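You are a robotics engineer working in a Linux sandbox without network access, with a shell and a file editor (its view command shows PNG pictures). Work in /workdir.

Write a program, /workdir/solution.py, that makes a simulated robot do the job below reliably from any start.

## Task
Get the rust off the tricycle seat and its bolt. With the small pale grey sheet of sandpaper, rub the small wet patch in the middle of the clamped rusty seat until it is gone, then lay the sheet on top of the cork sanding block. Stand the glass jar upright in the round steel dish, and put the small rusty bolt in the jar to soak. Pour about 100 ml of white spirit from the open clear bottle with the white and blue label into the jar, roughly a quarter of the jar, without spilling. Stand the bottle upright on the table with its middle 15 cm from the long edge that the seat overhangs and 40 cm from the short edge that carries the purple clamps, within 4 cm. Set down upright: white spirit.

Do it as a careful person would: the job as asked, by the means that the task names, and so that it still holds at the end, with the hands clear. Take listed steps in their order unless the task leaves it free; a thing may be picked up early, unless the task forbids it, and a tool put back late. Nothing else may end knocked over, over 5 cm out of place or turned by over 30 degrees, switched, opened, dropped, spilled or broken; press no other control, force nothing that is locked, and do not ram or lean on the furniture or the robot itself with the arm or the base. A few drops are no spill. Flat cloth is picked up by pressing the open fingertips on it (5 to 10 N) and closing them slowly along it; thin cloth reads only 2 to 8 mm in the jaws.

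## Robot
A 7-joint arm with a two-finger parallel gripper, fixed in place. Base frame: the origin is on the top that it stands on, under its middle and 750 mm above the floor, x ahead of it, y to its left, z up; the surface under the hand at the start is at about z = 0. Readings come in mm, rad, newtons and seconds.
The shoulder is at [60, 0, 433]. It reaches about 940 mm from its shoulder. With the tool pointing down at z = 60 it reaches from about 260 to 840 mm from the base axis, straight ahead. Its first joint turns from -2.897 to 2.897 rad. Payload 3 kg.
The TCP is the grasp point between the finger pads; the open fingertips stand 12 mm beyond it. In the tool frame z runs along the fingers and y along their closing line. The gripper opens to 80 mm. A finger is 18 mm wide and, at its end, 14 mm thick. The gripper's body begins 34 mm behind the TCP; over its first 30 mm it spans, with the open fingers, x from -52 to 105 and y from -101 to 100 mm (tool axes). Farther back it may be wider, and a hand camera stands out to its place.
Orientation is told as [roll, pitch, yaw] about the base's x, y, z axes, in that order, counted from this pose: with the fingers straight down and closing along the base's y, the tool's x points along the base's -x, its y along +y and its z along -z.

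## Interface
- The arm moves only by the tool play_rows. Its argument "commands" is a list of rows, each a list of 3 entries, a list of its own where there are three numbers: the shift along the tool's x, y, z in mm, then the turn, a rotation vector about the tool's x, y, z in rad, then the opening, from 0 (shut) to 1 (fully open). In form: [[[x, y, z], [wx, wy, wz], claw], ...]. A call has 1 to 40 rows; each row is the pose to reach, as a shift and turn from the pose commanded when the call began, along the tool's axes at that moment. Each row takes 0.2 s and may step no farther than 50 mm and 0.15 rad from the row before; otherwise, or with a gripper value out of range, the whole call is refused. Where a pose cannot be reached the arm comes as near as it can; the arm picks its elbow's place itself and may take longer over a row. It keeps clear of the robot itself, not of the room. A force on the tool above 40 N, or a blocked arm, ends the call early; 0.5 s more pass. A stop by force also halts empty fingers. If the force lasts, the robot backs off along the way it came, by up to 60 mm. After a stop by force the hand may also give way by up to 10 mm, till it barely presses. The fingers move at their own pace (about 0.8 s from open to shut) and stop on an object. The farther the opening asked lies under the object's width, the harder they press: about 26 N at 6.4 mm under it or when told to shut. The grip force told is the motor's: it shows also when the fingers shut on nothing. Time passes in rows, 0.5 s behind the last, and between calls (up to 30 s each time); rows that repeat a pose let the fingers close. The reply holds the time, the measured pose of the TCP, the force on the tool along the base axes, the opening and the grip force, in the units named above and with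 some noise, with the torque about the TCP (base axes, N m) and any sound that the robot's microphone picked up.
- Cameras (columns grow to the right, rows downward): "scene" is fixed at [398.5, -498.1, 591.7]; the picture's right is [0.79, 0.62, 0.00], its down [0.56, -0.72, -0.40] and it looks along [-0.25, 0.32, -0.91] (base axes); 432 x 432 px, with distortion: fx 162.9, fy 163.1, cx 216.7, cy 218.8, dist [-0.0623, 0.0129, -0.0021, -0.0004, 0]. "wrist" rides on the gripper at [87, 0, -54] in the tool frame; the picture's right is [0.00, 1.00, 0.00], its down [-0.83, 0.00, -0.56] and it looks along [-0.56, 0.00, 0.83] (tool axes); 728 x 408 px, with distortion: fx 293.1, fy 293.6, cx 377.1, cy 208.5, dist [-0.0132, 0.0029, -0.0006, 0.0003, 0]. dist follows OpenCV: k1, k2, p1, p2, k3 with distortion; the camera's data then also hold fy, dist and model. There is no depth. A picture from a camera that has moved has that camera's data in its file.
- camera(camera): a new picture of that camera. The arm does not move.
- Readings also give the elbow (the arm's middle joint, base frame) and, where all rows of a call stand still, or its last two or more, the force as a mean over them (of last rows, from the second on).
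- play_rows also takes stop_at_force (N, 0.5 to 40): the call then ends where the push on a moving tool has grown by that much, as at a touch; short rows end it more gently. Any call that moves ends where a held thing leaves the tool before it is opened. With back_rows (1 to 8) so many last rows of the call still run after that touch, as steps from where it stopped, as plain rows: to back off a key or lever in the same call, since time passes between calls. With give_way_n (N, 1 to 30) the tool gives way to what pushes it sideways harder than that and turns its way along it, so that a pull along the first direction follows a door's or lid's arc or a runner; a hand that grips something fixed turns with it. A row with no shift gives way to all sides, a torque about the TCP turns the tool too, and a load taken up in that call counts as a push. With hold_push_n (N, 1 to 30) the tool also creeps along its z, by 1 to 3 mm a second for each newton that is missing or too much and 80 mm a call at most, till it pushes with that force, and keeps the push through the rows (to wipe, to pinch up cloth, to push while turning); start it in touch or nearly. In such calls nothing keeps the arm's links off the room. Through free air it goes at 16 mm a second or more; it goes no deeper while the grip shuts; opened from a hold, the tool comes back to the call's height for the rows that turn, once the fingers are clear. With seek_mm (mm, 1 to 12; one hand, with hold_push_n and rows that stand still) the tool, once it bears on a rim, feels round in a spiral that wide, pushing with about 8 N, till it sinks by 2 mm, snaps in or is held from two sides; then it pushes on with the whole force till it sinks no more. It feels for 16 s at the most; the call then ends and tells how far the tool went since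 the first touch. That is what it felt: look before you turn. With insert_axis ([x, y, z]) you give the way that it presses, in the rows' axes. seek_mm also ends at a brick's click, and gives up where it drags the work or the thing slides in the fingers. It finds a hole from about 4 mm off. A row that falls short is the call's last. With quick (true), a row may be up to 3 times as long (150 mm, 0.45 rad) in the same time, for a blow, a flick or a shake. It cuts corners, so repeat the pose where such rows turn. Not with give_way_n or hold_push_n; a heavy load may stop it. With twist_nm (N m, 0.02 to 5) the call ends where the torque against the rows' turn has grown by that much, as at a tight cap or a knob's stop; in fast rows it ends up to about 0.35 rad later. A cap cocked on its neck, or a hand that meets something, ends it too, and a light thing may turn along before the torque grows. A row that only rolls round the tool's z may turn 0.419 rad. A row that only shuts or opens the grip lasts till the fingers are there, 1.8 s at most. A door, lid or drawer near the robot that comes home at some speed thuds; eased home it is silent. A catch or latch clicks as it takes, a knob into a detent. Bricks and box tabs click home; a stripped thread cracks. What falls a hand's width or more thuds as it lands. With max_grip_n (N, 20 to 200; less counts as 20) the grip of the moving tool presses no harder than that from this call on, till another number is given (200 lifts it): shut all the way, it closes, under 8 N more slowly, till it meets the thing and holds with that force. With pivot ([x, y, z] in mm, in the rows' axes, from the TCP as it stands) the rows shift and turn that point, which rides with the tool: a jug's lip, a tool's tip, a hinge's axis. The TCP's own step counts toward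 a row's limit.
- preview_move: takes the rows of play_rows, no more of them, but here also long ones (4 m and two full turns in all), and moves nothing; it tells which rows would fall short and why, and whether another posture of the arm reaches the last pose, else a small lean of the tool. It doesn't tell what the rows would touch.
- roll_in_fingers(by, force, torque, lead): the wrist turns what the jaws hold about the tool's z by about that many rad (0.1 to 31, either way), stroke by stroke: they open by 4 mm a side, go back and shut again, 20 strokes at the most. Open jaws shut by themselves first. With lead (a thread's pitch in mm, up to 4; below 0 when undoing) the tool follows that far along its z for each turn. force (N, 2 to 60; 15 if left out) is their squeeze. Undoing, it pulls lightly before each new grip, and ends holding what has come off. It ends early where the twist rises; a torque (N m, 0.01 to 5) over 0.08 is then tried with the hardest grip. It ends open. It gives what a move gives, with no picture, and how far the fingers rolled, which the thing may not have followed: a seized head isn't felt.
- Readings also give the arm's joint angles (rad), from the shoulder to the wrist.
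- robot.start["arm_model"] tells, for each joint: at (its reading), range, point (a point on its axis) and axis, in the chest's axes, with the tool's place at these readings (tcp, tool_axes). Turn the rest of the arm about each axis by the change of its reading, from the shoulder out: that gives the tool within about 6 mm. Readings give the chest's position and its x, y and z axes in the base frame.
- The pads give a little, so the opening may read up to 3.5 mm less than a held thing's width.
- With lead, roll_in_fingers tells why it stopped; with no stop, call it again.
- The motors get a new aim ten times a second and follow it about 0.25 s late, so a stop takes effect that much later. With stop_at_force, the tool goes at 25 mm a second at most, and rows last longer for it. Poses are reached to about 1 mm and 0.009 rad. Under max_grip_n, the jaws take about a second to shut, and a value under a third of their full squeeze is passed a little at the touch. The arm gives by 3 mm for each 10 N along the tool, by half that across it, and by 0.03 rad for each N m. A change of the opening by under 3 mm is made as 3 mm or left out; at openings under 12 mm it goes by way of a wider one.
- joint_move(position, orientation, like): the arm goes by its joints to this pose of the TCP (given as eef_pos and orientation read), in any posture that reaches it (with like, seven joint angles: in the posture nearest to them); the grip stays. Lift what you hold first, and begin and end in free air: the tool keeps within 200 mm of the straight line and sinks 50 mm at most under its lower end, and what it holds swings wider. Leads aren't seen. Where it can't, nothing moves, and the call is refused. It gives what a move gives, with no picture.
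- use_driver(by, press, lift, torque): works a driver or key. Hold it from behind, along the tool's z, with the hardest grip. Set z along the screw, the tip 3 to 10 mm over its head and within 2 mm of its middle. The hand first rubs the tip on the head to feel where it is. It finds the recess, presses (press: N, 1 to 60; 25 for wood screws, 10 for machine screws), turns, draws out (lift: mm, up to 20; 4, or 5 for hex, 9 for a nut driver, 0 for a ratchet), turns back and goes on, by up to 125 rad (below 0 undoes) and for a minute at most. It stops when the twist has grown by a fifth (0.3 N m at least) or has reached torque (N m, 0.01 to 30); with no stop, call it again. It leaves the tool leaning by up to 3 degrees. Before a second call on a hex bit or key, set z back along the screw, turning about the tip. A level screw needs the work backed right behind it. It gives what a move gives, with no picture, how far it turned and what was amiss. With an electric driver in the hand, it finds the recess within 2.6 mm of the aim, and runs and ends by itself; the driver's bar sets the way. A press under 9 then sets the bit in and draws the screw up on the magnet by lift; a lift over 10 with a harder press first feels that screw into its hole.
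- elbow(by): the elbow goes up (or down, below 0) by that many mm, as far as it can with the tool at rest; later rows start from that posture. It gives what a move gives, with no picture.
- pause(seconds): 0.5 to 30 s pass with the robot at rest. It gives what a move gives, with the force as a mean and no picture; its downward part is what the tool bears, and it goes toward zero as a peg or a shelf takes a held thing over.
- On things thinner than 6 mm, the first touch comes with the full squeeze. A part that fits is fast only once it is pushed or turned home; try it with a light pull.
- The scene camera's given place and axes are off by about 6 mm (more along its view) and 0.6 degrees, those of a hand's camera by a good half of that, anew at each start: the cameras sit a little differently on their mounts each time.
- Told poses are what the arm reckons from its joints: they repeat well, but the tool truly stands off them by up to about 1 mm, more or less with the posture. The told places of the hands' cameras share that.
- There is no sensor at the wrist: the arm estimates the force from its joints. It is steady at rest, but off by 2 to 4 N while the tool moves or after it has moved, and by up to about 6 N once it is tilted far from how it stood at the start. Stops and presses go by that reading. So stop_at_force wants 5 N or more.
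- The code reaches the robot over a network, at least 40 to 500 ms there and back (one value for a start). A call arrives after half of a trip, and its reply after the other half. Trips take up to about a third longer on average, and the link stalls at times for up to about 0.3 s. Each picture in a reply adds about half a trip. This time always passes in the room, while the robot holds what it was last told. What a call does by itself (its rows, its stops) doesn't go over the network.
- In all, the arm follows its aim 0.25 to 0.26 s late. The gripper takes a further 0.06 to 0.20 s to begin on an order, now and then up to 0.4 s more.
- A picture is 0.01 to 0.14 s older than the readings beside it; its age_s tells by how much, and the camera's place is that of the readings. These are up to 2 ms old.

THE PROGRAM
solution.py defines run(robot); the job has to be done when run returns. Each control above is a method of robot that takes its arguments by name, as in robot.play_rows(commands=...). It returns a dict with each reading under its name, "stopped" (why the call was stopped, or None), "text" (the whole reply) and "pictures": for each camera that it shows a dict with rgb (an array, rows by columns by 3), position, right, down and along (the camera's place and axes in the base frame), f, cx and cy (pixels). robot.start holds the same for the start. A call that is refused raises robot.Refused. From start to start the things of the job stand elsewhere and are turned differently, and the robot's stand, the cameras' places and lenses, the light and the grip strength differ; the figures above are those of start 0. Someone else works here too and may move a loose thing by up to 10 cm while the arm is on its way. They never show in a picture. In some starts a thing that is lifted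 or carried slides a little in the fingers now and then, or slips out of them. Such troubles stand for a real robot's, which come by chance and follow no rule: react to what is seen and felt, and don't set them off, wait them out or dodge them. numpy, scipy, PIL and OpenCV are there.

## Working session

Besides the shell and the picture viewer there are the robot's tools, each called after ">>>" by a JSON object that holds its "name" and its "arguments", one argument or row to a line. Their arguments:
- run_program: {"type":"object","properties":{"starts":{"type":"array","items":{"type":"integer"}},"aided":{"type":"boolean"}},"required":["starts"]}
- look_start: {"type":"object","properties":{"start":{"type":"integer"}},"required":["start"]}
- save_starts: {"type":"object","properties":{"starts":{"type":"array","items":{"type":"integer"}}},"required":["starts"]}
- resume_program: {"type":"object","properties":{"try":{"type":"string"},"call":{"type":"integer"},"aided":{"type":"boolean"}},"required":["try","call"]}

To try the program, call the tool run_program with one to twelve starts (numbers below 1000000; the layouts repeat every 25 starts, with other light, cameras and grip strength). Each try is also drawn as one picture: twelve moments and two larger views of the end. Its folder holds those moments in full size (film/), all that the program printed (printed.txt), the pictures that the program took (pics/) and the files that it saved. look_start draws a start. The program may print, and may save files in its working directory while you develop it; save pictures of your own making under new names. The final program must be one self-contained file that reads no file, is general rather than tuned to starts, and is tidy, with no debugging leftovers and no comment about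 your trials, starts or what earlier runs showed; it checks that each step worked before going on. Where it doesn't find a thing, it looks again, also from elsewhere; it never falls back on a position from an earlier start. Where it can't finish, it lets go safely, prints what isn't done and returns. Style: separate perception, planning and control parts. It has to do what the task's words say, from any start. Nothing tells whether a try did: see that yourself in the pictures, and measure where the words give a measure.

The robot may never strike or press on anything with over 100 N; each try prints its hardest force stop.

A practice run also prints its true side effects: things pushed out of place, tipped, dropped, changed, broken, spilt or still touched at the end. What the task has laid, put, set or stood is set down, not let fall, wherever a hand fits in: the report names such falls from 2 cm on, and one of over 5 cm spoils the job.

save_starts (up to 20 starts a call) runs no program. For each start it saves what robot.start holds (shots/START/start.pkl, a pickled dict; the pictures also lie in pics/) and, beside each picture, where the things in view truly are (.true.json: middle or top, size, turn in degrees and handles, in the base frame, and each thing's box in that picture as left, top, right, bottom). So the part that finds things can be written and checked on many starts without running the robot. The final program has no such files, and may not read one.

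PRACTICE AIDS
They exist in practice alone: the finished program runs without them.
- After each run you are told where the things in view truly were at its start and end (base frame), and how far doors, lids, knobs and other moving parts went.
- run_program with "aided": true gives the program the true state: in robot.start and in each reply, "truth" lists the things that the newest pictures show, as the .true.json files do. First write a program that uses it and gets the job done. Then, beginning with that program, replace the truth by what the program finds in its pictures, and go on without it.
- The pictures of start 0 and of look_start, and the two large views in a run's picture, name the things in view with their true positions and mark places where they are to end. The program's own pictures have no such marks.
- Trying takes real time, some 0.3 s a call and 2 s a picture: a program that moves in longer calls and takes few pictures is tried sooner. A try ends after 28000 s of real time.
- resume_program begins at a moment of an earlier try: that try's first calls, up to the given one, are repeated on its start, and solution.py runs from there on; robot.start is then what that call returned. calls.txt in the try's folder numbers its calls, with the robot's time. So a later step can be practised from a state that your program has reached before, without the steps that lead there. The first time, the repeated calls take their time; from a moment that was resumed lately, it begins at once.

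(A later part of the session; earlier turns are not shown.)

```bash
cd /workdir && cat src/t_job.py
```

```text
class Pouring:
    """Tips the held bottle over the jar, and tells from the shore line in it how much has run out."""

    VOLUMES = np.arange(2.5, 700, 2.5)
    CLEAR_SHORE = 0.5

    def __init__(self, arm, scout):
        self.arm, self.scout = arm, scout
        self.full = self.left = self.lay_path = None
        self.tilt, self.head = 0.0, 3.0

    def tip(self, tilt, turn=0.06):
        waypoints, self.tilt = self.lay_path().between(self.tilt, tilt), tilt
        self.arm.move(waypoints, step=15, turn=turn)

    def gauge(self, tilts, least, most):
        """The volume in the bottle and how clearly it shows; the tilts end before one at which it would run out."""
        hold, evidences = self.scout.hold, []
        volumes = self.VOLUMES[(self.VOLUMES >= least) & (self.VOLUMES <= most)]
        volume, clearness = 0.0, 0.0
        for tilt in tilts:
            if len(evidences) > 1 and clearness > self.CLEAR_SHORE and volume > Liquid(tilt).kept(1.0):
                break
            self.tip(tilt)
            self.arm.pause(1.0)
            view = self.scout.view()
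            hold.refit(view)
            evidences.append(shore_evidence(view, hold.bottle, volumes))
            evidence = np.mean(evidences, 0)
            volume, clearness = volumes[evidence.argmax()], evidence.max()
        return volume, clearness

    def pour_once(self, wanted):
        """Lets most of what is too much in the bottle run out, and measures what is left."""
        aim = wanted + 0.12 * (self.left - wanted)
        tilt = min(tilt_keeping(aim, self.head), PourPath.TILTS[-1])
        self.tip(min(tilt_keeping(self.left, 2.0), tilt))
        self.tip(tilt, 0.0025)
        self.arm.pause(4.0)
        expected = min(Liquid(tilt).kept(self.head), self.left)
        tilts = tilt_keeping(expected, 0.0) - np.array([2, 6, 10]) * DEG
        volume, clearness = self.gauge(tilts, Liquid(tilt).kept(-2.0) - 10, self.left + 8)
        self.left = volume if clearness > 0.5 * self.CLEAR_SHORE else expected
        self.head = min(np.arange(0, 10, 0.25), key=lambda head: abs(Liquid(tilt).kept(head) - self.left))

    def run(self, lay_path):
        """The path is laid anew for each move, since the bottle may shift in the fingers."""
        self.lay_path, self.tilt = lay_path, 0.0
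        try:
            if self.full is None:
                self.full = self.left = self.gauge(np.array([76, 82, 86, 88]) * DEG, 50, 450)[0]
            wanted = max(self.full - POUR_VOLUME, 0.0)
            for _ in range(6):
                if self.left < wanted + 6:
                    break
                self.pour_once(wanted)
        finally:
            self.tip(0.0)
        if abs(self.full - self.left - POUR_VOLUME) > 25:
            raise Trouble(f"about {self.full - self.left:.0f} ml have run out")


class Job:
    """The steps of the job. Each can be begun again from wherever trouble has left things."""

    ATTEMPTS = 5
    THIN_REST = 0.5

    def __init__(self, robot):
        self.troubles = (Trouble, robot.Refused)
        self.arm, self.scene = Arm(robot), Scene()
        self.scout = Scout(self.arm, Planner(Kinematics(robot.start)), self.scene)
        self.pouring = Pouring(self.arm, self.scout)
        self.patch = None
        self.pinch_depths = itertools.cycle((2.0, 2.7, 1.5))

    @property
    def steps(self):
        return [("finding the things on the bench", self.scout.survey),
                ("rubbing the wet patch off the seat", self.rub_patch),
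                ("laying the sheet on the block", self.lay_sheet),
                ("standing the jar in the dish", self.stand_jar),
                ("putting the bolt in the jar", self.soak_bolt),
                ("pouring the white spirit into the jar", self.pour),
                ("standing the bottle at its place", self.stand_bottle)]

    def run(self):
        for number, (_, step) in enumerate(self.steps):
            if not self.attempt(self.clear_doubts, step):
                self.attempt(self.let_go)
                print("Not done:", "; ".join(words for words, _ in self.steps[number:]))
                return
        print("The job is done.")

    def attempt(self, *steps):
        for count in range(self.ATTEMPTS):
            try:
                for step in steps:
                    step()
                return True
            except self.troubles as trouble:
                print("Trouble:", trouble)
                if isinstance(trouble, Lost):
                    break
                self.recover(trouble)
                if count and isinstance(trouble, NoWay) and self.scout.hold:
                    self.scene.unsure.add(self.scout.hold.NAME)
        return False

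    def clear_doubts(self):
        """Looks for the things in doubt; what is held is set down first if it is one, or has to stay upright."""
        for name in [name for name in self.scene.things if name in self.scene.unsure]:
            if self.scout.hold and (self.scout.hold.UPRIGHT or self.scout.hold.NAME == name):
                self.let_go()
            with suppress(Lost):
                self.scout.locate(name)

    def holds_still(self):
        hold = self.scout.hold
        return hold is not None and hold.WIDTHS[0] <= self.arm.width <= hold.WIDTHS[1]

    def check_grip(self):
        if not self.holds_still():
            raise Trouble(f"the {self.scout.hold.NAME} is not in the fingers")

    def recover(self, trouble):
        """Notes a dead end, or a lost thing as lying somewhere under the hand, and backs the hand off."""
        arm, hold, things = self.arm, self.scout.hold, self.scene.things
        try:
            if isinstance(trouble, FellShort):
                self.scout.planner.dead_ends.append(arm.joints)
            if isinstance(trouble, (FellShort, NoWay)):
                arm.raise_elbow()
            if hold is not None and not self.holds_still():
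                self.scout.hold = None
                if hold.NAME == "bolt" and self.scene.jar_in_dish and apart(arm.place, things["jar"].place) < 28:
                    del things["bolt"]
                else:
                    self.scene.lose(hold.NAME, arm.place)
                    arm.grip(hold.OPENING)
            if self.scout.hold is None and arm.place[2] < 250:
                arm.follow(shifted(arm.pose, -60 * arm.axes[:, 2]), step=15)
            arm.follow(raised(arm.pose, np.clip(300 - arm.place[2], 0, 50)), step=15)
        except self.troubles as trouble:
            print("Trouble in backing off:", trouble)

    def let_go(self):
        """Sets down what is held on a free part of the bench."""
        hold = self.scout.hold
        if hold is not None:
            spots = self.scene.bare_spots(hold.NAME)
            self.set_down(self.scout.go([[hold.put(spot, self.scout.obstacles())] for spot in spots])[1])

    def pick(self, holds, then):
        """Takes a thing, unless it is held, in the hold that best suits the stages that follow."""
        if self.scout.hold is not None:
            return self.scout.hold
        arm, name = self.arm, holds[0].NAME
        arm.grip(holds[0].OPENING)

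        def ways(thing):
            return [[hold.take(thing, self.scene.obstacles(name)), *then(hold)] for hold in holds]

        way, (_, near, grasp, *_, lifted) = self.scout.approach(name, ways)
        hold = holds[way]
        arm.opening = hold.OPENING
        arm.move(near, step=25)
        if name == "sheet":
            arm.touch(grasp, 6)
            arm.pinch(at_height(lifted[:3] - grasp[:3], 0), next(self.pinch_depths))
        else:
            if name == "bottle":
                grasp = self.line_up(hold, grasp)
            if (arm.feel(grasp, 6.0, 8.0) or 0) > 4:
                self.scene.unsure.add(name)
                raise Trouble(f"the hand met something on its way to the {name}")
            arm.grip(hold.WIDTHS[1] + 4 if name != "bottle" else FULL_OPENING)
            arm.shut(hold.SQUEEZE)
        self.scout.hold = hold
        self.check_grip()
        if self.scene.things[name].place[2] == 0:
            self.scene.vacated.setdefault(name, self.scene.things[name].place)
        arm.move(raised(arm.pose, lifted[2] - arm.place[2]), step=10)
        self.check_grip()
        return hold

    def line_up(self, hold, grasp):
        """Centres the open fingers on the bottle from right before it; returns the pose for the grasp."""
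        view = self.scout.view()
        middle = grasp[:3] + axes_of(grasp) @ hold.bottle.middle
        guess = BottlePose((middle - view.hand_place) @ view.hand_axes, UP @ view.hand_axes)
        seen, score = fit_bottle(view, guess, np.array([1.0, 3.0, 3.0, 1e-3, 2e-3, 2e-3]))
        if score < 1.5:
            self.scene.unsure.add("bottle")
            raise Trouble("the bottle is not before the fingers")
        shift = at_height(view.placed(seen).middle - middle, 0)
        self.arm.move(shifted(grasp, shift - heading(grasp[3]) * 55), step=15)
        return shifted(grasp, shift)

    def set_down(self, route):
        """Lowers what is held along a route till it rests, lets it go and draws the hand back."""
        arm, hold = self.arm, self.scout.hold
        _, near, down, *away = route
        arm.move(near, step=15)
        self.check_grip()
        foot = down[:3] - hold.at(np.zeros(3), down[3])[:3]
        arm.touch(down, *hold.SLACK)
        self.scout.hold = None
        self.scene.expect(hold.NAME, foot)
        if hold.NAME == "sheet":
            arm.stroke(np.r_[0, np.linspace(4, hold.RELEASE_OPENING, 14), [hold.RELEASE_OPENING] * 2], 5.0)
        else:
            arm.grip(hold.RELEASE_OPENING)
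        arm.move(away[0], step=12)
        arm.move(away[1], step=25)

    def inspect_seat(self, target, used=()):
        self.scout.look_from(target, 165, (22, 27, 34, 45), used)
        return self.scout.view_past_load()

    def find_patch(self):
        used = []
        for _ in range(3):
            patch = Patch(self.inspect_seat(self.scene.seat.place, used), self.scene.seat.place)
            if patch.contrast > Patch.PLAIN:
                return patch
            used.append(self.arm.angles[0])
        raise Trouble("the wet patch is not to be seen")

    def take_sheet(self):
        others, block = self.scene.obstacles, self.scene.things["block"]
        return self.pick(SheetHold.all(), lambda hold: [hold.wipe(self.patch.place, others("sheet", "seat")),
                                                        hold.lay(block, others("sheet", "block"))])

    def rub_patch(self):
        """The sheet rests on the liquid till it has soaked, goes round, and is drawn off slowly."""
        arm = self.arm
        self.patch = self.patch or self.find_patch()
        hold, spot = self.take_sheet(), self.patch.place
        for _ in range(3):
            _, (_, down, _, end, lifted) = self.scout.go([[hold.wipe(spot, self.scout.obstacles("seat"))]])
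            arm.move(raised(down, 25), step=20)
            arm.touch(down, 8)
            arm.rub(np.vstack([[down] * 20, hold.circles(down), np.linspace(down, end, 56)]), 4.5)
            arm.move(lifted, step=15)
            self.check_grip()
            share, spot = self.patch.rest(self.inspect_seat(self.patch.place))
            if share < self.THIN_REST:
                return
        print("A thin film is left on the seat that the sheet does not take up.")

    def lay_sheet(self):
        hold = self.take_sheet()
        self.set_down(self.scout.approach("block", lambda block: [[hold.lay(block, self.scout.obstacles("block"))]])[1])
        block, sheet = self.scout.see("block"), self.scout.see("sheet")
        if sheet.place[2] < block.top or block.distance(at_height(sheet.place, 0)) > -8:
            raise Trouble("the sheet does not lie well on the block")

    def make_room(self):
        """Moves the bolt aside if the jar, once in the dish, would leave the hand no way to it."""
        scout, things = self.scout, self.scene.things
        if scout.hold is None and "bolt" in things:
            jar = Solid(JarHold.spot(things["dish"], things["bolt"]), JAR_RADIUS + 10, DISH_FLOOR + JAR_HEIGHT)
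            solids = scout.obstacles("bolt", "jar") + [jar]
            if not scout.can_go([[hold.take(things["bolt"], solids)] for hold in BoltHold.all()]):
                self.pick(BoltHold.all(), lambda hold: [])
        if isinstance(scout.hold, BoltHold):
            self.let_go()
            scout.see("bolt")

    def stand_jar(self):
        things = self.scene.things

        def into(dish, hold):
            return [hold.put(hold.spot(dish, things.get("bolt")), self.scene.obstacles("jar"))]

        self.make_room()
        hold = self.pick(JarHold.all(), lambda hold: into(things["dish"], hold))
        self.set_down(self.scout.approach("dish", lambda dish: [into(dish, hold)])[1])
        self.scout.see("jar")
        if not self.scene.jar_in_dish:
            raise Trouble("the jar does not stand in the dish")

    def drop_bolt(self):
        """The fingers open only a little in the jar's neck, and shut again to feel that the bolt has left."""
        arm = self.arm
        _, (_, near, down, *away) = self.scout.approach("jar", lambda jar: [
            [hold.drop(jar, self.scout.obstacles("jar"))] for hold in BoltHold.all()])
        arm.move(near, step=15)
        self.check_grip()
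        if (arm.feel(down, 4.0, 5.0) or 0) > 15:
            raise Trouble("the bolt does not go into the jar's mouth")
        arm.grip(BoltHold.DROP_OPENING)
        arm.grip(0.0)
        if self.holds_still():
            raise Trouble("the bolt has not left the fingers")
        self.scout.hold = None
        del self.scene.things["bolt"]
        arm.move(away[0], step=12)
        arm.move(away[1], step=25)

    def soak_bolt(self):
        if "bolt" in self.scene.things:
            self.pick(BoltHold.all(), lambda hold: [])
            self.drop_bolt()
        self.scout.see("jar")

    def bottle_stages(self, hold, slant=None):
        """Pouring at a slant, if one is given, and standing the bottle at its place."""
        scene = self.scene
        spot = scene.free_spot(scene.bottle_goal, "bottle")
        pour = [hold.pour(scene.things["jar"], scene.obstacles("bottle", "jar"), slant)] if slant else []
        return [*pour, hold.put(spot, scene.obstacles("bottle"))]

    def check_jar(self, hold):
        """Makes sure that the jar is still under the bottle, if the arm has room for a glance."""
        jar = self.scene.things["jar"]
        with suppress(NoWay):
            _, (_, aside, back) = self.scout.go([[hold.glance(self.arm.pose, jar, self.scout.obstacles())]])
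            self.arm.move(aside, **hold.PACE)
            view = self.scout.view()
            hold.refit(view)
            seen = self.scene.look_for("jar", view, jar.place, hold.NAME)
            self.arm.move(back, **hold.PACE)
            if seen is None or np.linalg.norm(seen.place - jar.place) > 12:
                self.scene.unsure |= {"dish", "jar"}
                raise Trouble("the jar is not under the bottle")

    def pour(self):
        if not self.scene.jar_in_dish:
            self.stand_jar()
        hold = self.pick(BottleHold.all(), lambda hold: self.bottle_stages(hold, hold.slant))
        way, route = self.scout.go([self.bottle_stages(hold, slant) for slant in hold.SLANTS])
        self.check_jar(hold)
        self.check_grip()
        yaw, slant = self.arm.angles[0], np.copysign(hold.SLANTS[way], route[1, 5] - route[0, 5])
        self.pouring.run(partial(PourPath, hold, self.scene.things["jar"], yaw, slant, self.scout.obstacles("jar")))

    def stand_bottle(self):
        hold = self.pick(BottleHold.all(), self.bottle_stages)
        self.set_down(self.scout.go([self.bottle_stages(hold)])[1])
        if apart(self.scout.see("bottle").place, self.scene.bottle_goal) > GOAL_TOLERANCE:
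            raise Trouble("the bottle does not stand at its place")


def run(robot):
    Job(robot).run()
```

```bash
cd /workdir && cat src/q_routes.py
```

```text
CAMERA_PLACE, CAMERA_PITCH = np.array([87.0, 0.0, -54.0]), 34.2 * DEG


def outward(place):
    return float(bearing(place[:2] - ARM_TRUNK.place))


def within_reach(place, nearest=350.0, farthest=680.0):
    radius = np.clip(apart(place, ARM_TRUNK.place), nearest, farthest)
    return at_height(ARM_TRUNK.place, place[2]) + heading(outward(place)) * radius


def aimed(tool_pose, target, up, aside):
    """The pose, shifted level till the target shows by these angles off the middle of the picture."""
    axes = axes_of(tool_pose)
    eye = tool_pose[:3] + axes @ CAMERA_PLACE
    ray = axes @ [np.sin(up - CAMERA_PITCH), np.tan(aside), np.cos(up - CAMERA_PITCH)]
    return shifted(tool_pose, target - eye - ray * (target[2] - eye[2]) / ray[2])


def panorama(place):
    """Ways to turn the upright hand about itself, high over a place."""
    place = within_reach(at_height(place, 420))
    arcs = [np.array([pose(place, outward(place) + turn * DEG) for turn in range(first, last + 1, 40)])
            for first, last in ((-100, 180), (-80, 160), (-40, 120))]
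    return [[Stage(np.array([arc, arc[::-1]]), [], np.full(2, 0.5 * k), heights=(0,))] for k, arc in enumerate(arcs)]


def stereo_look(target, yaw, heights, solids):
    """Ways to two poses side by side that look at a target from above, about along a yaw."""
    routes, costs = [], []
    for (rank, height), turn in itertools.product(enumerate(heights), np.array([0, -30, 30]) * DEG):
        place = within_reach(at_height(target - heading(yaw + turn) * height / 2, height))
        middle = pose(place, bearing(target - place))
        step = axes_of(middle)[:, 1] * height * 0.075
        routes.append([shifted(middle, -step), shifted(middle, step)])
        costs.append(0.3 * rank + abs(turn))
    return [[Stage(np.array(routes), solids, np.array(costs), heights=(0, 400))]]


def near_look(target, distance, elevations, solids, load, used=(), up=0.0):
    """Ways to see a target an angle up from the picture's middle, best from a new side with nothing in between."""
    ways = []
    for rank, elevation in enumerate(np.array(elevations) * DEG):
        routes, costs = [], []
        for yaw in around(12):
            sight = distance * (UP * np.sin(elevation) - heading(yaw) * np.cos(elevation))
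            angles = pose(np.zeros(3), yaw, np.pi / 2 - elevation - CAMERA_PITCH + up)
            routes.append([shifted(angles, target + sight - axes_of(angles) @ CAMERA_PLACE)])
            line = target + np.linspace(0.15, 1, 12)[:, None] * sight
            gap = min(solid.distance(line).min() for solid in [*solids, STAND_PLATE] if solid.distance(target) > 1)
            costs.append(0.3 * rank + np.clip(1 - gap / 35, 0, 1.5) + sum(abs(wrap(yaw - old)) < 1 for old in used))
        ways.append([Stage(np.array(routes), solids, np.array(costs), load)])
    return ways


class Hold:
    """A way to hold a thing. Its routes go by a pose with a good view and a near one to that of the grasp."""

    NAME, OPENING, RELEASE_OPENING, WIDTHS = None, FULL_OPENING, FULL_OPENING, (0.0, 0.0)
    RISE, LIFT, LOWERING, SLACK = 25.0, 50.0, 30.0, (25.0, 8.0)
    CARRY = dict(margin=15)
    PACE = {}
    UPRIGHT, SQUEEZE = False, 200.0

    def __init__(self, lean=0.0):
        self.lean = lean

    @property
    def cost(self):
        return abs(self.lean)

    @property
    def spheres(self):
        return finger_spheres(self.WIDTHS[1])

    @property
    def bulk(self):
        """Points round what is held, in tool axes."""
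        directions = np.vstack([np.eye(3), -np.eye(3)])
        return (self.spheres[:, None, :3] + (self.spheres[:, None, 3:] + 5) * directions).reshape(-1, 3)

    def at(self, foot, yaw):
        """The tool's pose while the thing rests on the point foot."""
        raise NotImplementedError

    def with_point_on(self, point, spot, yaw):
        angles = pose(np.zeros(3), yaw, self.lean)
        return shifted(angles, spot - axes_of(angles) @ point)

    def grasps(self, thing):
        return [self.at(thing.place, yaw) for yaw in around(24)]

    def way_in(self, grasp):
        near = raised(grasp, self.RISE)
        return [shifted(near, -75 * axes_of(grasp)[:, 2]), near]

    def way_down(self, down):
        return self.way_in(raised(down, self.LOWERING - self.RISE))

    def take(self, thing, solids):
        routes = [[*self.way_in(grasp), grasp, raised(grasp, self.LIFT)] for grasp in self.grasps(thing)]
        return Stage(np.array(routes), solids, self.cost, finger_spheres(self.OPENING), margin=15, touched=[thing])

    def put(self, foot, solids, yaws=around(24), costs=0.0, touched=()):
        downs = [self.at(foot, yaw) for yaw in yaws]
        routes = [[*self.way_down(down), down, *self.way_in(down)[::-1]] for down in downs]
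        return Stage(np.array(routes), solids, costs, self.spheres, touched=list(touched), release=2,
                     load_after=finger_spheres(self.RELEASE_OPENING), **self.CARRY)


class SheetHold(Hold):
    """The sheet pinched into a fold; the fingers lean about their closing line, askew to the sheet's length."""

    NAME, WIDTHS = "sheet", (1.0, 9.0)
    LIFT, LOWERING, CIRCLE, STROKE = 60.0, 35.0, 10.0, 54.0

    def __init__(self, lean=0.0, skew=0.0):
        super().__init__(lean)
        self.skew = skew
        self.OPENING = 50.0 if abs(skew) < 30 * DEG else 36.0
        self.RELEASE_OPENING = self.OPENING + 6

    @classmethod
    def all(cls):
        holds = [cls(lean * DEG, skew * DEG) for lean in (0, 20, -20, -35, -50) for skew in (0, -25, 25, -45, 45)]
        return sorted(holds, key=lambda hold: hold.cost)

    @property
    def cost(self):
        return 2 * abs(self.lean) + 1.3 * abs(self.skew)

    def at(self, foot, yaw):
        return self.with_point_on(np.array([FINGER_HALF_WIDTH * np.sign(self.lean), 0, TIP]), foot, yaw)

    def yaws(self, thing):
        return thing.yaw + self.skew + np.array([-1, 1]) * np.pi / 2

    def grasps(self, thing):
        return [self.at(thing.place, yaw) for yaw in self.yaws(thing)]

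    @property
    def bulk(self):
        return np.array(list(itertools.product((-25, 25), (-30, 30), (0, 42))), float)

    def take(self, thing, solids):
        """Pressed fingertips chatter unless they are drawn toward the robot, so room for that is preferred."""
        routes, costs = [], []
        for grasp, (drag, cost) in itertools.product(self.grasps(thing), ((18, 0.0), (9, 0.6), (0, 1.2))):
            end = shifted(grasp, -heading(outward(grasp)) * drag)
            routes.append([*self.way_in(grasp), grasp, end, raised(end, self.LIFT)])
            costs.append(self.cost + cost)
        fingers = np.vstack([finger_spheres(self.OPENING), self.spheres])
        return Stage(np.array(routes), solids, np.array(costs), fingers, margin=15, touched=[thing])

    def wipe(self, spot, solids):
        """Down on a spot, round it, and off it along the fold; at the end of the reach, a little short of it."""
        away, routes, costs = outward(spot), [], []
        for yaw, short, side in itertools.product(away + around(12), (0, 10, 20), (1, -1)):
            if side * np.cos(yaw - away) < 0.3:
                touch = self.at(spot - heading(away) * short, yaw)
                end = shifted(touch, heading(yaw) * side * self.STROKE)
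                routes.append([raised(touch, 60), touch, shifted(touch, heading(away) * self.CIRCLE), end, raised(end, 60)])
                costs.append(short / 12)
        return Stage(np.array(routes), solids, np.array(costs), self.spheres, margin=10)

    def circles(self, touch):
        """Twice round a pose, from it and back to it."""
        angles = np.linspace(0, 4 * np.pi, 60)
        radii = self.CIRCLE * np.minimum(np.minimum(angles, angles[::-1]) / 2, 1)
        return np.array([shifted(touch, offset) for offset in heading(angles) * radii[:, None]])

    def lay(self, block, solids):
        turns = np.array([0, -20, 20, -40, 40]) * DEG
        return self.put(at_height(block.place, block.top), solids, (self.yaws(block) + turns[:, None]).ravel(),
                        2 * np.repeat(np.abs(turns), 2), [block])


class JarHold(Hold):
    """The jar held by the wall of its neck, to one side of the fingers."""

    NAME, OPENING, RELEASE_OPENING, WIDTHS = "jar", 36.0, 30.0, (2.0, 12.0)
    RISE, LIFT, LOWERING, SLACK = 30.0, 25.0, DISH_HEIGHT + 8, (15.0, 8.0)
    CARRY = dict(heights=(0, 220, 360), margin=8, may_jump=False)
    PACE = dict(step=25, turn=0.1)
    UPRIGHT = True
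    GRIP_RADIUS, GRIP_HEIGHT = 36.5, 96.0

    def __init__(self, lean, side):
        super().__init__(lean)
        self.side = side

    @classmethod
    def all(cls):
        return [cls(lean * DEG, side) for lean in (0, -25, 25, -40) for side in (1, -1)]

    @property
    def spheres(self):
        tool = self.at(np.zeros(3), 0.0)
        ring = cylinder(JAR_RADIUS, (0, 35, 70, JAR_HEIGHT))
        return np.c_[(ring - tool[:3]) @ axes_of(tool), np.zeros(len(ring))]

    def at(self, foot, yaw):
        wall = foot + heading(yaw + self.side * np.pi / 2) * self.GRIP_RADIUS
        return pose(wall + UP * self.GRIP_HEIGHT, yaw, self.lean)

    def way_down(self, down):
        rim = down[:3] - self.at(UP * (DISH_FLOOR - DISH_HEIGHT), down[3])[:3]
        return [aimed(raised(down, self.LOWERING), rim, 12 * DEG, self.side * 20 * DEG), raised(down, self.LOWERING)]

    @staticmethod
    def spot(dish, bolt):
        """In the dish, off its middle only to leave the hand room by the robot's own stand and by the bolt."""
        def merit(spot):
            return (min(STAND_PLATE.distance(spot), JAR_RADIUS + 20) + 0.3 * min(apart(spot, ARM_TRUNK.place), 260)
                    + 0.4 * min(apart(spot, bolt.place) if bolt else 0, 150) - 0.2 * apart(spot, dish.place))
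        spots = [dish.place + heading(angle) * radius for radius in (0, 6, 12, 16) for angle in around(12)]
        return at_height(max(spots, key=merit), DISH_FLOOR)


class BoltHold(Hold):
    """The bolt held by the top of its shank, or across its middle if it lies."""

    NAME, OPENING, RELEASE_OPENING, WIDTHS = "bolt", 30.0, 18.0, (2.0, 13.0)
    DROP_OPENING, SLACK = 13.0, (25.0, BOLT_HEIGHT)

    @classmethod
    def all(cls):
        return [cls(lean * DEG) for lean in (0, -15, 15, -28, 28, -35, 35, -45, -55)]

    def at(self, foot, yaw):
        return self.with_point_on(np.array([4.0 * np.sign(self.lean), 0, TIP - 9]), foot + UP * BOLT_HEIGHT, yaw)

    def grasps(self, thing):
        if thing.top == BOLT_HEIGHT:
            return super().grasps(thing)
        edge = np.array([FINGER_HALF_WIDTH * np.sign(self.lean), 0, TIP])
        return [self.with_point_on(edge, thing.place + UP, thing.yaw + turn + skew * DEG)
                for turn in around(2) for skew in (0, -25, 25)]

    def drop(self, jar, solids):
        """As deep into the jar as the gripper's body allows."""
        palm = 34 * np.cos(self.lean) - 24 * np.sin(abs(self.lean))
        foot = at_height(jar.place, jar.top - min(palm - 4, 22) - self.at(np.zeros(3), 0.0)[2])
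        routes = [[*self.way_in(raised(down, 45)), down, raised(down, 45), raised(down, 120)]
                  for down in (self.at(foot, yaw) for yaw in around(12))]
        return Stage(np.array(routes), solids, 2 * self.cost, self.spheres, margin=15, touched=[jar])


class BottleHold(Hold):
    """The bottle in a level grip round its body, with the camera on top."""

    NAME, WIDTHS = "bottle", (55.0, 78.0)
    LIFT, LOWERING = 15.0, 30.0
    CARRY = dict(heights=(135, 230, 360), margin=15, may_jump=False)
    PACE = dict(step=20, turn=0.06)
    UPRIGHT, SQUEEZE = True, 24.0
    APPROACH, OVER_MOUTH = 70.0, BOTTLE_HEIGHT + 42
    SLANTS = np.array([90, 60, 35]) * DEG
    PLAY, CLEAR_OUTLINE = np.array([2.0, 1.0, 2.0, 1e-3, 0.02, 0.008]), 1.3

    def __init__(self, height=100.0, slant=SLANTS[0]):
        super().__init__()
        self.height, self.slant = height, slant
        self.bottle = BottlePose(np.array([LABEL_TOP - height, 0, 5.0]), np.array([1.0, 0, 0]))

    @classmethod
    def all(cls):
        return sorted((cls(height, slant) for height in (100.0, 120.0) for slant in cls.SLANTS), key=lambda hold: hold.cost)

    @property
    def cost(self):
        return (self.height - 100) / 40 + (self.SLANTS[0] - self.slant)

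    @property
    def spheres(self):
        heights = np.arange(30.0, BOTTLE_HEIGHT, 20.0)
        body = np.c_[self.bottle.at(heights[:, None]), bottle_radius(heights)]
        foot = self.bottle.wall(np.zeros(12), np.full(12, BOTTLE_RADIUS), around(12), UP)
        return np.vstack([body, np.c_[foot, np.zeros(12)], super().spheres])

    def refit(self, view):
        """Notes how the bottle sits in the fingers, since it may slide."""
        bottle, score = fit_bottle(view, self.bottle, self.PLAY)
        if score > self.CLEAR_OUTLINE:
            self.bottle = bottle

    def at(self, foot, yaw):
        angles = pose(np.zeros(3), yaw, np.pi / 2 + np.arcsin(self.bottle.axis[2]), np.pi)
        return shifted(angles, foot - axes_of(angles) @ self.bottle.at(0))

    def way_in(self, grasp):
        near = shifted(grasp, -heading(grasp[3]) * self.APPROACH)
        return [raised(near, self.OVER_MOUTH - near[2]), near]

    def way_down(self, down):
        return [raised(down, self.LOWERING + 5), raised(down, self.LOWERING)]

    def glance(self, here, jar, solids):
        """Out to a pose with the bottle tipped part way, where the jar shows next to it, and back."""
        routes, costs = [], []
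        for turn, side, lean, height in itertools.product((0, -0.5, 0.5), (1, -1), (65, 80), (140, 190)):
            aside = pose(UP * (jar.top + height), here[3] + turn, lean * DEG, np.pi + side * 45 * DEG)
            routes.append([here, aimed(aside, at_height(jar.place, jar.top), 16 * DEG, side * 38 * DEG), here])
            costs.append(abs(turn) / 2 + lean / 50 + height / 300)
        return Stage(np.array(routes), solids, np.array(costs), self.spheres, (0,), 10, False)

    def pour(self, jar, solids, slant):
        paths = [PourPath(self, jar, yaw, side * slant, solids) for yaw in around(36) for side in (1, -1)]
        tipping = np.array([path.at(PourPath.TILTS[::3]) for path in paths])
        costs = [(path.heights[-3] - jar.top - 20) / 50 + self.SLANTS[0] - slant for path in paths]
        routes = np.concatenate([tipping, tipping[:, -2::-1]], 1)
        return Stage(routes, solids + [jar], costs, self.spheres, (0, 230, 360), 10, False)


class PourPath:
    """Poses that tip the bottle with its lip over the jar, as low as there is room for.

    The bottle tips toward a side that lies by the slant to the right of where the level fingers point."""

    TILTS = np.arange(0, 106, 5) * DEG
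    LIP_SHORT_OF_MIDDLE = 7.0
    GAP = 13.0

    def __init__(self, hold, jar, yaw, slant, solids):
        self.yaw, self.slant = yaw, slant
        self.lip = hold.bottle.at(BOTTLE_HEIGHT) + np.array([0, np.sin(slant), np.cos(slant)]) * BOTTLE_NECK
        self.aim = at_height(jar.place, 0) - heading(yaw - slant) * self.LIP_SHORT_OF_MIDDLE
        spheres = np.vstack([Planner.HAND, hold.spheres])
        radii = spheres[:, 3]
        self.heights = np.zeros(len(self.TILTS))
        poses = self.at(self.TILTS)
        centres = poses[:, None, :3] + spheres[:, :3] @ axes_of(poses).transpose(0, 2, 1)
        needed = radii - centres[..., 2]
        for solid in [solid for solid in solids if solid.top <= jar.top] + [jar, STAND_PLATE]:
            beside = np.maximum(solid.distance(centres * [1, 1, 0]) - self.GAP, 0)
            over = solid.top + np.sqrt(np.maximum(radii ** 2 - beside ** 2, 0)) - centres[..., 2]
            needed = np.where(beside <= radii, np.maximum(needed, over), needed)
        lowest = np.maximum.accumulate(needed.max(1)[::-1])[::-1] + self.GAP
        self.heights = np.maximum(lowest, np.interp(self.TILTS, [10 * DEG, 40 * DEG], [lowest[0], 0]))

    def at(self, tilts):
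        tilts = np.atleast_1d(tilts)
        sin, cos = np.sin(self.slant), np.cos(self.slant)
        poses = np.c_[self.aim + UP * np.interp(tilts, self.TILTS, self.heights)[:, None],
                      self.yaw - self.slant + np.arctan2(sin, cos * np.cos(tilts)), np.arccos(cos * np.sin(tilts)),
                      np.pi + np.arctan2(sin * np.sin(tilts), np.cos(tilts))]
        poses[:, :3] -= axes_of(poses) @ self.lip
        return poses

    def between(self, first, last):
        return self.at(np.linspace(first, last, int(abs(last - first) / (5 * DEG)) + 2))
```

```bash
cd /workdir && cat src/f_bottle.py src/b_things.py && ./dv.sh runs/065_start325 130 2>/dev/null | tail -40; cat dv.sh
```

```text
def edge_picture(view, faintest, spread):
    """The picture's edges as two layers: the cosine and sine of twice their normal's angle."""
    down, right = np.gradient(blur(view.shade, 1.0))
    slopes = right + 1j * down
    edges = slopes ** 2 / (np.abs(slopes) ** 2 + faintest ** 2)
    return blur(np.dstack([edges.real, edges.imag]), spread)


def along_curves(view, edges, curves):
    """How well the edges follow curves in space, whose points run along the last axis but one."""
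    pixels = view.project(curves)
    steps = np.gradient(pixels @ [1, 1j], axis=-1)
    normals = -steps ** 2 / (np.abs(steps) ** 2 + 1e-9)
    values = view.sample(edges, curves) @ [1, 1j]
    inside = ((pixels > 0) & (pixels < np.array(edges.shape[1::-1]) - 1)).all(-1)
    return (values * normals.conj()).real * inside


def bottle_radius(heights):
    return np.interp(heights, *BOTTLE_PROFILE.T)


@dataclass
class BottlePose:
    """The middle of the label's upper edge, and the direction from foot to mouth; or many of them."""
    middle: np.ndarray
    axis: np.ndarray

    def at(self, height):
        return self.middle + self.axis * (height - LABEL_TOP)

    def wall(self, heights, radii, angles, toward):
        """Points round the axis; the angles count from the side that faces in a direction."""
        axis = self.axis[..., None, :]
        first = unit(toward - axis * (toward * axis).sum(-1, keepdims=True))
        rays = first * np.cos(angles)[..., None] + np.cross(axis, first) * np.sin(angles)[..., None]
        return self.middle[..., None, :] + axis * (heights - LABEL_TOP)[..., None] + rays * radii[..., None]

    def curves(self, eye):
        """The label's upper edge and the bottle's two contours, as seen from the eye."""
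        toward = (eye - self.middle)[..., None, :]
        eye_height = (toward * self.axis[..., None, :]).sum(-1)
        eye_radius = np.sqrt((toward ** 2).sum(-1) - eye_height ** 2)
        heights = np.linspace(40, 190, 90)
        radii = bottle_radius(heights)
        grazing = (radii - np.gradient(radii, heights) * (heights - LABEL_TOP - eye_height)) / eye_radius
        angles = np.arccos(grazing.clip(-1, 1))
        radii[heights < LABEL_TOP] = LABEL_RADIUS
        return np.stack([self.wall(np.full(90, LABEL_TOP), np.full(90, LABEL_RADIUS), around(90), toward),
                         self.wall(heights, radii, angles, toward), self.wall(heights, radii, -angles, toward)], -3)


def fit_bottle(view, guess, play):
    """The pose in tool axes that fits the view best, and its score; shifts and turns beyond a play are unlikely."""
    random = np.random.default_rng(0)
    pictures = {spread: edge_picture(view, 0.02, spread) for spread in (6.0, 3.0, 1.5, 1.0)}

    def varied(changes):
        return BottlePose(guess.middle + changes[..., :3], unit(guess.axis + np.cross(changes[..., 3:], guess.axis)))

    def scores(changes, edges):
        fits = along_curves(view, edges, view.placed(varied(changes)).curves(view.place))
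        fits = fits.mean(-1) / np.maximum((fits != 0).mean(-1), 0.6)
        return fits @ [2, 1, 1] - 0.04 * np.log1p((changes / play) ** 2).sum(-1)

    def evolve(best):
        for spread, share in ((6.0, 0.0), (6.0, 0.5), (6.0, 0.3), (3.0, 0.2), (3.0, 0.12), (1.5, 0.08), (1.0, 0.04)):
            parents = best[random.integers(len(best), size=(3, 400))]
            children = parents[0] + 0.6 * (parents[1] - parents[2]) + random.normal(size=(400, 6)) * play * share
            tried = np.vstack([best, children])
            marks = scores(tried, pictures[spread])
            best = tried[np.argsort(-marks)[:20]]
        return varied(best[0]), marks.max()

    starts = [random.normal(size=(1200, 6)) * play * np.tile([wide, 1], 3) - np.r_[slide * guess.axis, 0, 0, 0]
              for slide, wide in ((0, 1), (0, 2.5), (0, 5), (8, 2), (16, 2), (24, 2))]
    return max(map(evolve, starts), key=lambda fit: fit[1])


class Liquid:
    """The liquid in a bottle that is tilted from upright; its level counts up from the middle of the foot."""

    HEIGHTS = np.arange(BOTTLE_FLOOR + 0.5, BOTTLE_HEIGHT)

    def __init__(self, tilt):
        self.cos, self.sin = np.cos(tilt), max(np.sin(tilt), 1e-3)
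        self.radii = bottle_radius(self.HEIGHTS) - BOTTLE_WALL

    def shore_angles(self, level):
        return np.arccos(((self.HEIGHTS * self.cos - level) / self.sin / self.radii).clip(-1, 1))

    def volume(self, level):
        angles = self.shore_angles(level)
        return (self.radii ** 2 * (angles - np.sin(2 * angles) / 2)).sum() / 1000

    def level(self, volume):
        return brentq(lambda level: self.volume(level) - volume, -300, 300)

    def kept(self, head):
        """What stays in the bottle while the liquid stands that high over the lip."""
        return self.volume(BOTTLE_HEIGHT * self.cos - self.radii[-1] * self.sin + head)


def tilt_keeping(volume, head):
    """The tilt at which the bottle keeps that volume."""
    return brentq(lambda tilt: Liquid(tilt).kept(head) - max(volume, 3.0), 20 * DEG, 120 * DEG)


def shore_evidence(view, bottle, volumes):
    """For each volume, how well its shore line shows on the wall of the tilted bottle."""
    bottle = view.placed(bottle)
    liquid = Liquid(np.arccos(bottle.axis[2]))
    angles = np.array([liquid.shore_angles(liquid.level(volume)) for volume in volumes])
    edges = edge_picture(view, 0.01, 1.2)
    evidence = 0.0
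    for side in (1, -1):
        shores = bottle.wall(liquid.HEIGHTS, liquid.radii, side * angles, -UP)
        lengths = np.linalg.norm(np.gradient(view.project(shores), axis=1), axis=2).clip(0, 8)
        evidence += (along_curves(view, edges, shores) * lengths * (angles > 0) * (angles < np.pi)).sum(1)
    return evidence / view.focal[0]
GOAL_FROM_LONG_EDGE, GOAL_FROM_SHORT_EDGE, GOAL_TOLERANCE = 150.0, 400.0, 30.0
POUR_VOLUME = 100.0

BENCH_WIDTH = 750.0
TIP, FINGER_HALF_WIDTH, FULL_OPENING = 12.0, 9.0, 80.0
SHEET_SIZE = (85.0, 38.0)
BLOCK_SIZE = (110.0, 62.0, 30.0)
SEAT_TOP, SEAT_AREA, PATCH_RADIUS, CLAMP_TOP = 16.0, 36000.0, 18.0, 58.0
DISH_RADIUS, DISH_HEIGHT, DISH_FLOOR = 75.0, 42.0, 14.0
JAR_RADIUS, JAR_NECK, JAR_HEIGHT = 43.0, 38.5, 100.0
JAR_RIM = [(100.0, 35.5), (100.0, 38.0)]
JAR_BANDS = [(19.0, 42.5), (44.0, 42.5), (78.0, 41.5)]
BOLT_HEIGHT = 29.0
BOTTLE_FLOOR, BOTTLE_WALL = 3.0, 1.0
LABEL_TOP, LABEL_RADIUS, RING_HEIGHT, RING_RADIUS = 141.0, 37.7, 221.0, 17.5
BOTTLE_RADIUS, BOTTLE_NECK, BOTTLE_HEIGHT = 38.0, 14.0, 243.0
BOTTLE_PROFILE = np.array([(0, 34), (6, 36.8), (152, 36.8), (158, 36.5), (164, 35.6), (170, 33.3), (180, 28),
                           (200, 17.8), (210, 14.5), (243, 14)])
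PLATE_CORNERS = np.array([(-195.0, -122.0, 70.0), (150.0, 216.0, 100.0)])
MOUNT_PLAY = np.array([3.0, 3.0, 3.0, 0.006, 0.006, 0.006])


def corner_distance(a, b):
    """Distance from the region where both signed distances are negative."""
    return np.hypot(np.maximum(a, 0), np.maximum(b, 0)) + np.minimum(np.maximum(a, b), 0)


@dataclass
class Solid:
    """An upright cylinder, ring or rounded box to keep clear of."""
    place: np.ndarray
    radius: float
    top: float
    half: tuple = (0.0, 0.0)
    yaw: float = 0.0
    wall: float = np.inf

    def distance(self, points):
        x, y = points[..., 0] - self.place[0], points[..., 1] - self.place[1]
        cos, sin = np.cos(self.yaw), np.sin(self.yaw)
        side = corner_distance(np.abs(x * cos + y * sin) - self.half[0],
                               np.abs(y * cos - x * sin) - self.half[1]) - self.radius
        return corner_distance(np.maximum(side, -side - self.wall), points[..., 2] - self.top)


STAND_PLATE = Solid(np.array([-22.0, 48.0]), 0.0, 100.0, (173.0, 171.0))
STAND_MAST = Solid(np.array([-160.0, 180.0]), 35.0, 2000.0)
ARM_TRUNK = Solid(np.array([60.0, 0.0]), 85.0, 400.0)
=== 065_start325*
#!/bin/bash
# dv.sh RUN : short digest of dev logs
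for d in /workdir/runs/$1*; do echo "=== ${d##*/}"; uniq $d/dev.txt | awk '/^middle/{next} /^build/{b=$0;next} /^== survey/{sub(/goal.*mount \[[^]]*\]/,"",b);print b} /^== .* True/{next} /jump ok/{next} /check_jar way/{next} /^MB/{next} /^  left/{next} /^  stroke/{next} /^  touch/{if($2>-3&&$2<4.5)next} /^  plan/{for(i=1;i<=NF;i++)if($i=="mark"&&$(i+1)>0.0)next} /^held/{if($2==h)next;h=$2} / look .* err /{if($NF<3.6&&$2=="look"&&$4!="None")next} {print}' | sed 's/true (array/true/;s/  */ /g' | cut -c1-${2:-150}; done
```

View /workdir/runs/065_start325/film/10_521s.png

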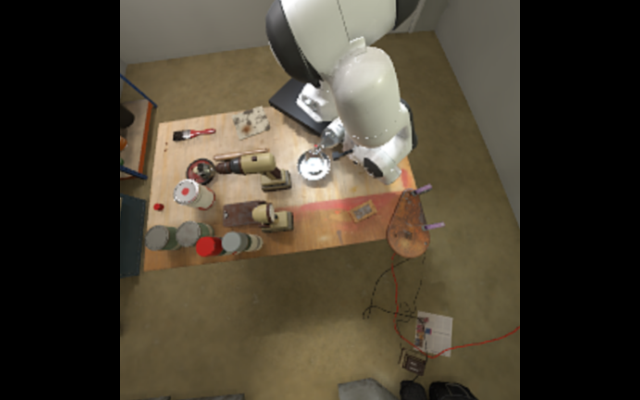

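```bash
cd /workdir && sed -n '/== soak_bolt/,$p' runs/065_start325/dev.txt | cut -c1-260; sed -n '/42[0-9]\./,$p' runs/065_start325/calls.txt | cut -c1-170 | head -90
```

```text
== soak_bolt True t 424.5
  plan approach way0 J mark 1.18 lean 90 10s
  jump ok off 60 sink 11 len 189 dq 0.10
#41 look bottle [-284.8  175.4    0. ] [0.84] err 1.3
held bottle w 71.6 grip 20.6 t 456.8
  plan check_jar way0  mark -0.27 lean 90 0s
#43 look jar [-260.9  -96.    14. ] [0.15, 0.72] err 0.9
#47 gauge [137.5, 1.2] [17.2  0.3  8.7] [-0.7 -1.2] w 71.6 tilt 88.0 true (array([20.4, -0.3,  7.6]), 88)
#50 gauge [77.5, 1.39] [17.6  0.2  8.9] [-0.7 -0.9] w 71.6 tilt 85.4 true (array([20.4, -0.5,  7.7]), 86)
  left 77.5 head 6.25
#53 gauge [42.5, 1.29] [17.7  0.2  8.8] [-0.6 -1. ] w 71.6 tilt 85.8 true (array([20.5, -0.3,  8.2]), 86)
  left 42.5 head 6.25
== pour True t 567.1
held bottle w 71.3 grip 20.3 t 567.1
  touch -2.7 w 71.3 F [-3.3, 1.0, 1.4] -> [-2.6, 2.8, 2.6]
#54 look bottle [-320.3  123.5    0. ] [0.69] err 0.7
== stand_bottle True t 585.3
MB 585 cpu 216
132 421.1 s play_rows
133 422.9 s play_rows
134 424.5 s play_rows
135 424.9 s camera
136 426.9 s play_rows
137 438.6 s play_rows
138 442.4 s joint_move
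139 443.8 s play_rows
140 444.1 s camera
141 447.0 s play_rows
142 447.3 s camera
143 450.0 s play_rows
144 453.2 s play_rows
145 454.2 s play_rows
146 455.4 s play_rows
147 456.8 s play_rows
148 467.2 s play_rows
149 468.5 s play_rows
150 473.7 s play_rows
151 474.0 s camera
152 480.9 s play_rows
153 486.5 s play_rows
154 488.3 s pause
155 488.6 s camera
156 491.7 s play_rows
157 493.5 s pause
158 493.8 s camera
159 496.6 s play_rows
160 498.4 s pause
161 498.7 s camera
162 501.4 s play_rows
163 503.2 s pause
164 503.5 s camera
165 506.4 s play_rows
166 513.2 s play_rows
167 518.0 s pause
168 519.4 s play_rows
169 521.2 s pause
170 521.4 s camera
171 524.2 s play_rows
172 526.0 s pause
173 526.3 s camera
174 529.1 s play_rows
175 530.9 s pause
176 531.2 s camera
177 534.1 s play_rows
178 540.9 s play_rows
179 545.7 s pause
180 547.1 s play_rows
181 548.9 s pause
182 549.2 s camera
183 552.1 s play_rows
184 553.9 s pause
185 554.1 s camera
186 557.1 s play_rows
187 559.0 s pause
188 559.3 s camera
189 567.1 s play_rows
190 574.2 s play_rows
191 575.4 s play_rows
192 579.0 s play_rows
193 580.5 s play_rows
194 582.7 s play_rows
195 585.3 s play_rows
196 585.6 s camera
197 592.5 s play_rows
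198 598.8 s play_rows
199 599.1 s camera
```

```bash
cd /workdir && cat devrun.py
```

```text
"""Development wrapper: runs lib.Job with logging."""
import sys,os,time,pickle,traceback;sys.path.insert(0,'/workdir')
import lib
from lib import *
from dev2 import world,kin_of,say
np.set_printoptions(precision=1,suppress=True,linewidth=200)
S=int(os.getcwd().split('start')[-1]) if 'start' in os.getcwd() else 0
OUT=None
def note(*a):
    global OUT
    OUT=OUT or open('dev.txt','w');print(*a,file=OUT,flush=True)
def caller():
    return '/'.join(f.name for f in traceback.extract_stack()[:-2] if f.filename.endswith('lib.py') and f.name not in('run','attempt','view','<lambda>'))
def instrument(job):
    W,yaw,th,fx=world(S);B=Rotation.from_rotvec(UP*yaw).as_matrix();b=lambda p:((np.asarray(p)[:3]-W(0,0,0))@B)
    arm=job.arm;count=[0];state={};os.makedirs('log',exist_ok=True)
    NAMES=dict(jar='glass jar',dish='steel parts dish',bottle='white spirit bottle',block='sanding block',sheet='sandpaper',bolt='rusty bolt')
    def picture():
        r=arm.robot.camera(camera='wrist');c=dict(r['pictures']['wrist']);c.update(tag=caller(),tcp=arm.place,axes=arm.axes,truth=r.get('truth'),width=arm.width,mount=job.scene.mount)
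        state['truth']={t['name']:t for t in c['truth'] or []};pickle.dump(c,open(f'log/{count[0]:03d}.pkl','wb'));count[0]+=1
        state['all']={**state.get('all',{}),**state['truth']};return c
    arm.picture=picture
    def err(name,thing,src='truth'):
        t=state.get(src,{}).get(NAMES[name]);return f"err {apart(t['centre'],thing.place):.1f}" if t and thing else ''
    def wrap_(obj,name,after):
        f=getattr(obj,name)
        def g(*a,**k):
            t=time.process_time()
            try: r=f(*a,**k)
            except Exception as e:
                if name=='choose' and not os.path.exists('noway.pkl'): pickle.dump((Planner(obj.kin),*a),open('noway.pkl','wb'))
                note(f"  {name} raised {e!r} in {caller()}");raise
            after(r,a,time.process_time()-t);return r
        setattr(obj,name,g)
    sc=job.scene;scores=[]
    for n,(f,e) in list(Scene.FINDERS.items()):
        def g(*a,f=f,n=n):
            r=f(*a);scores.append(round(r[1],2));return r
        Scene.FINDERS[n]=(g,e)
    def took(): r=list(scores);scores.clear();return r
    wrap_(sc,'sketch',lambda r,a,t:note('middle',b(sc.middle),took()))
    wrap_(sc,'build',lambda r,a,t:note(f'build {r} {t:.0f}s goal',b(sc.bottle_goal)[:2],'seat',b(sc.seat.place)[:2],'mount',sc.mount*[1,1,1,57,57,57],took(),[err(n,v,'all')[4:] for n,v in sc.things.items()],sc.unsure or ''))
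    wrap_(sc,'look_for',lambda r,a,t:note(f'#{count[0]-1} look {a[0]}',r and b(r.place),took(),err(a[0],r)))
    wrap_(job.scout.planner,'choose',lambda r,a,t:note(f"  plan {caller().split('/')[-2:][0]} way{r[0]} {'J' if r[1].entry is not None else ''} mark {r[1].mark:.2f} lean {r[1].route[-1][4]/DEG:.0f} {t:.0f}s") if t>8 or r[1].mark<0.3 or r[0]>0 else None)
    wrap_(job,'pick',lambda r,a,t:note(f"held {r.NAME} w {arm.width} grip {arm.reading['grip_force']} t {arm.reading['clock']}"))
    touch=arm.touch
    def touch_(*a,**k):
        f0=arm.reading['force'];touch(*a,**k);note(f"  touch {arm.place[2]-a[0][2]:.1f} w {arm.width} F {f0} -> {arm.reading['force']}")
    arm.touch=touch_
    wrap_(arm,'pinch',lambda r,a,t:note(f"  pinch w {arm.width} drag {np.linalg.norm(a[0]):.0f} q {arm.joints}"))
    wrap_(arm,'stroke',lambda r,a,t:note(f"  stroke w {arm.width} F {arm.reading['force']} z {arm.place[2]:.1f}"))
    wrap_(job,'find_patch',lambda r,a,t:note(f"#{count[0]-1} patch",b(r.place)[:2],np.sum(r.cells),np.round(r.contrast,2)))
    def rest(self,v,f=Patch.rest): r=f(self,v);note(f"#{count[0]-1} rest {r[0]:.2f}",b(r[1])[:2]);return r
    Patch.rest=rest
    def true_bottle():
        t=state['truth'].get(NAMES['bottle']);return t and ((np.array(t['centre'])-arm.place)@arm.axes,t['tilt'])
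    wrap_(job.pouring,'gauge',lambda r,a,t:note(f"#{count[0]-1} gauge",np.round(r,2).tolist(),job.scout.hold.bottle.at(121.5),job.scout.hold.bottle.axis[1:]/DEG,f"w {arm.width} tilt {job.pouring.tilt/DEG:.1f} true",true_bottle()))
    wrap_(job.pouring,'pour_once',lambda r,a,t:note(f"  left {job.pouring.left} head {job.pouring.head}"))
    rows=arm.rows
    def rows_(*a,**k):
        q0=arm.joints;p0=arm.pose;r=rows(*a,**k);last=np.atleast_2d(a[0])[-1]
        gap=np.linalg.norm(arm.place-last[:3]);turn=np.linalg.norm(rotvec(arm.axes.T@axes_of(last)))
        if not r and 'hold_push_n' not in k and (gap>6 or turn>0.05):
            q=q0[None]
            for p in np.atleast_2d(a[0]): q,m=job.scout.planner.kin.solve(q,p[:3],axes_of(p),5)
            note(f'  SHORT {gap:.0f} {turn:.2f}',caller(),len(np.atleast_2d(a[0])),[l[:260] for l in arm.reading['text'].split('\n') if 'row' in l],*[np.round(v,2).tolist() for v in (q0,arm.joints,q[0])])
            pickle.dump((q0,p0,a[0],arm.reading),open(f"short{arm.reading['clock']:.0f}.pkl",'wb'))
        if r and 'stop_at_force' not in k: note('  STOP',r[:120],caller(),b(arm.place))
        return r
    arm.rows=rows_
    jump=arm.jump
    def jump_(p,q):
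        q0=arm.joints;kin=job.scout.planner.kin;P=kin.forward(q0+np.linspace(0,1,41)[:,None]*(q-q0))[0];d=P[-1]-P[0]
        t=((P-P[0])@d/(d@d+1e-9)).clip(0,1);info=f"off {np.linalg.norm(P-P[0]-t[:,None]*d,axis=1).max():.0f} sink {min(P[0,2],P[-1,2])-P[:,2].min():.0f} len {np.linalg.norm(d):.0f}"
        try: jump(p,q);note('  jump ok',info,f"dq {np.abs(arm.joints-q).max():.2f}")
        except Exception: note('  jump REFUSED',info,np.round(q0,2).tolist(),np.round(q,2).tolist());raise
    arm.jump=jump_
    att=job.attempt
    def attempt(*steps):
        step=steps[-1];snap(job,step.__name__);r=att(*steps);note(f"== {step.__name__} {r} t {arm.reading['clock']}");return r
    job.attempt=attempt
def snap(job,name):
    sc=job.scene
    st=dict(scene={k:getattr(sc,k) for k in vars(sc) if k not in('views','pairs','reliefs') and not callable(getattr(sc,k))},hold=job.scout.hold,angles=job.arm.angles,opening=job.arm.opening,patch=job.patch,joints=job.arm.joints,pose=job.arm.pose,clock=job.arm.reading['clock'])
    if st['scene']['clutter'] is not None: st['scene']['clutter'].room=st['scene']['clutter'].room.astype(np.float32)
    pickle.dump(st,open(f'before_{name}.pkl','wb'))
def restore(job,folder,name):
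    st=pickle.load(open(f'/workdir/runs/{folder}/before_{name}.pkl','rb'))
    vars(job.scene).update(st['scene']);job.scout.hold=st['hold'];job.arm.angles=st['angles'];job.arm.opening=st['opening'];job.patch=st['patch'];return st
def make(robot):
    if 'arm_model' not in robot.start: robot.start.update({k:v for k,v in pickle.load(open(f'/workdir/shots/{S%25}/start.pkl','rb')).items() if k=='arm_model'})
    job=Job(robot);instrument(job);return job
def epilogue(job):
    if EPILOGUE and job.pouring.full and job.scout.hold is None:
        for el in (36,):
            try: job.scout.look_from(job.scene.things['jar'].place+UP*40,190,[el,28,45]);job.scout.view()
            except Trouble: pass
EPILOGUE=True
def run(robot):
    try: job=make(robot);job.run();epilogue(job);import resource;note('MB',resource.getrusage(0).ru_maxrss//1024,'cpu',int(time.process_time()))
    except Exception: note(traceback.format_exc());raise
def resume(robot,folder,name):
    job=make(robot);restore(job,folder,name);steps=[s for _,s in job.steps]
    try:
        for step in steps[[s.__name__ for s in steps].index(name):]:
            if not job.attempt(job.clear_doubts,step): job.attempt(job.let_go);break
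    except Exception: note(traceback.format_exc());raise
```

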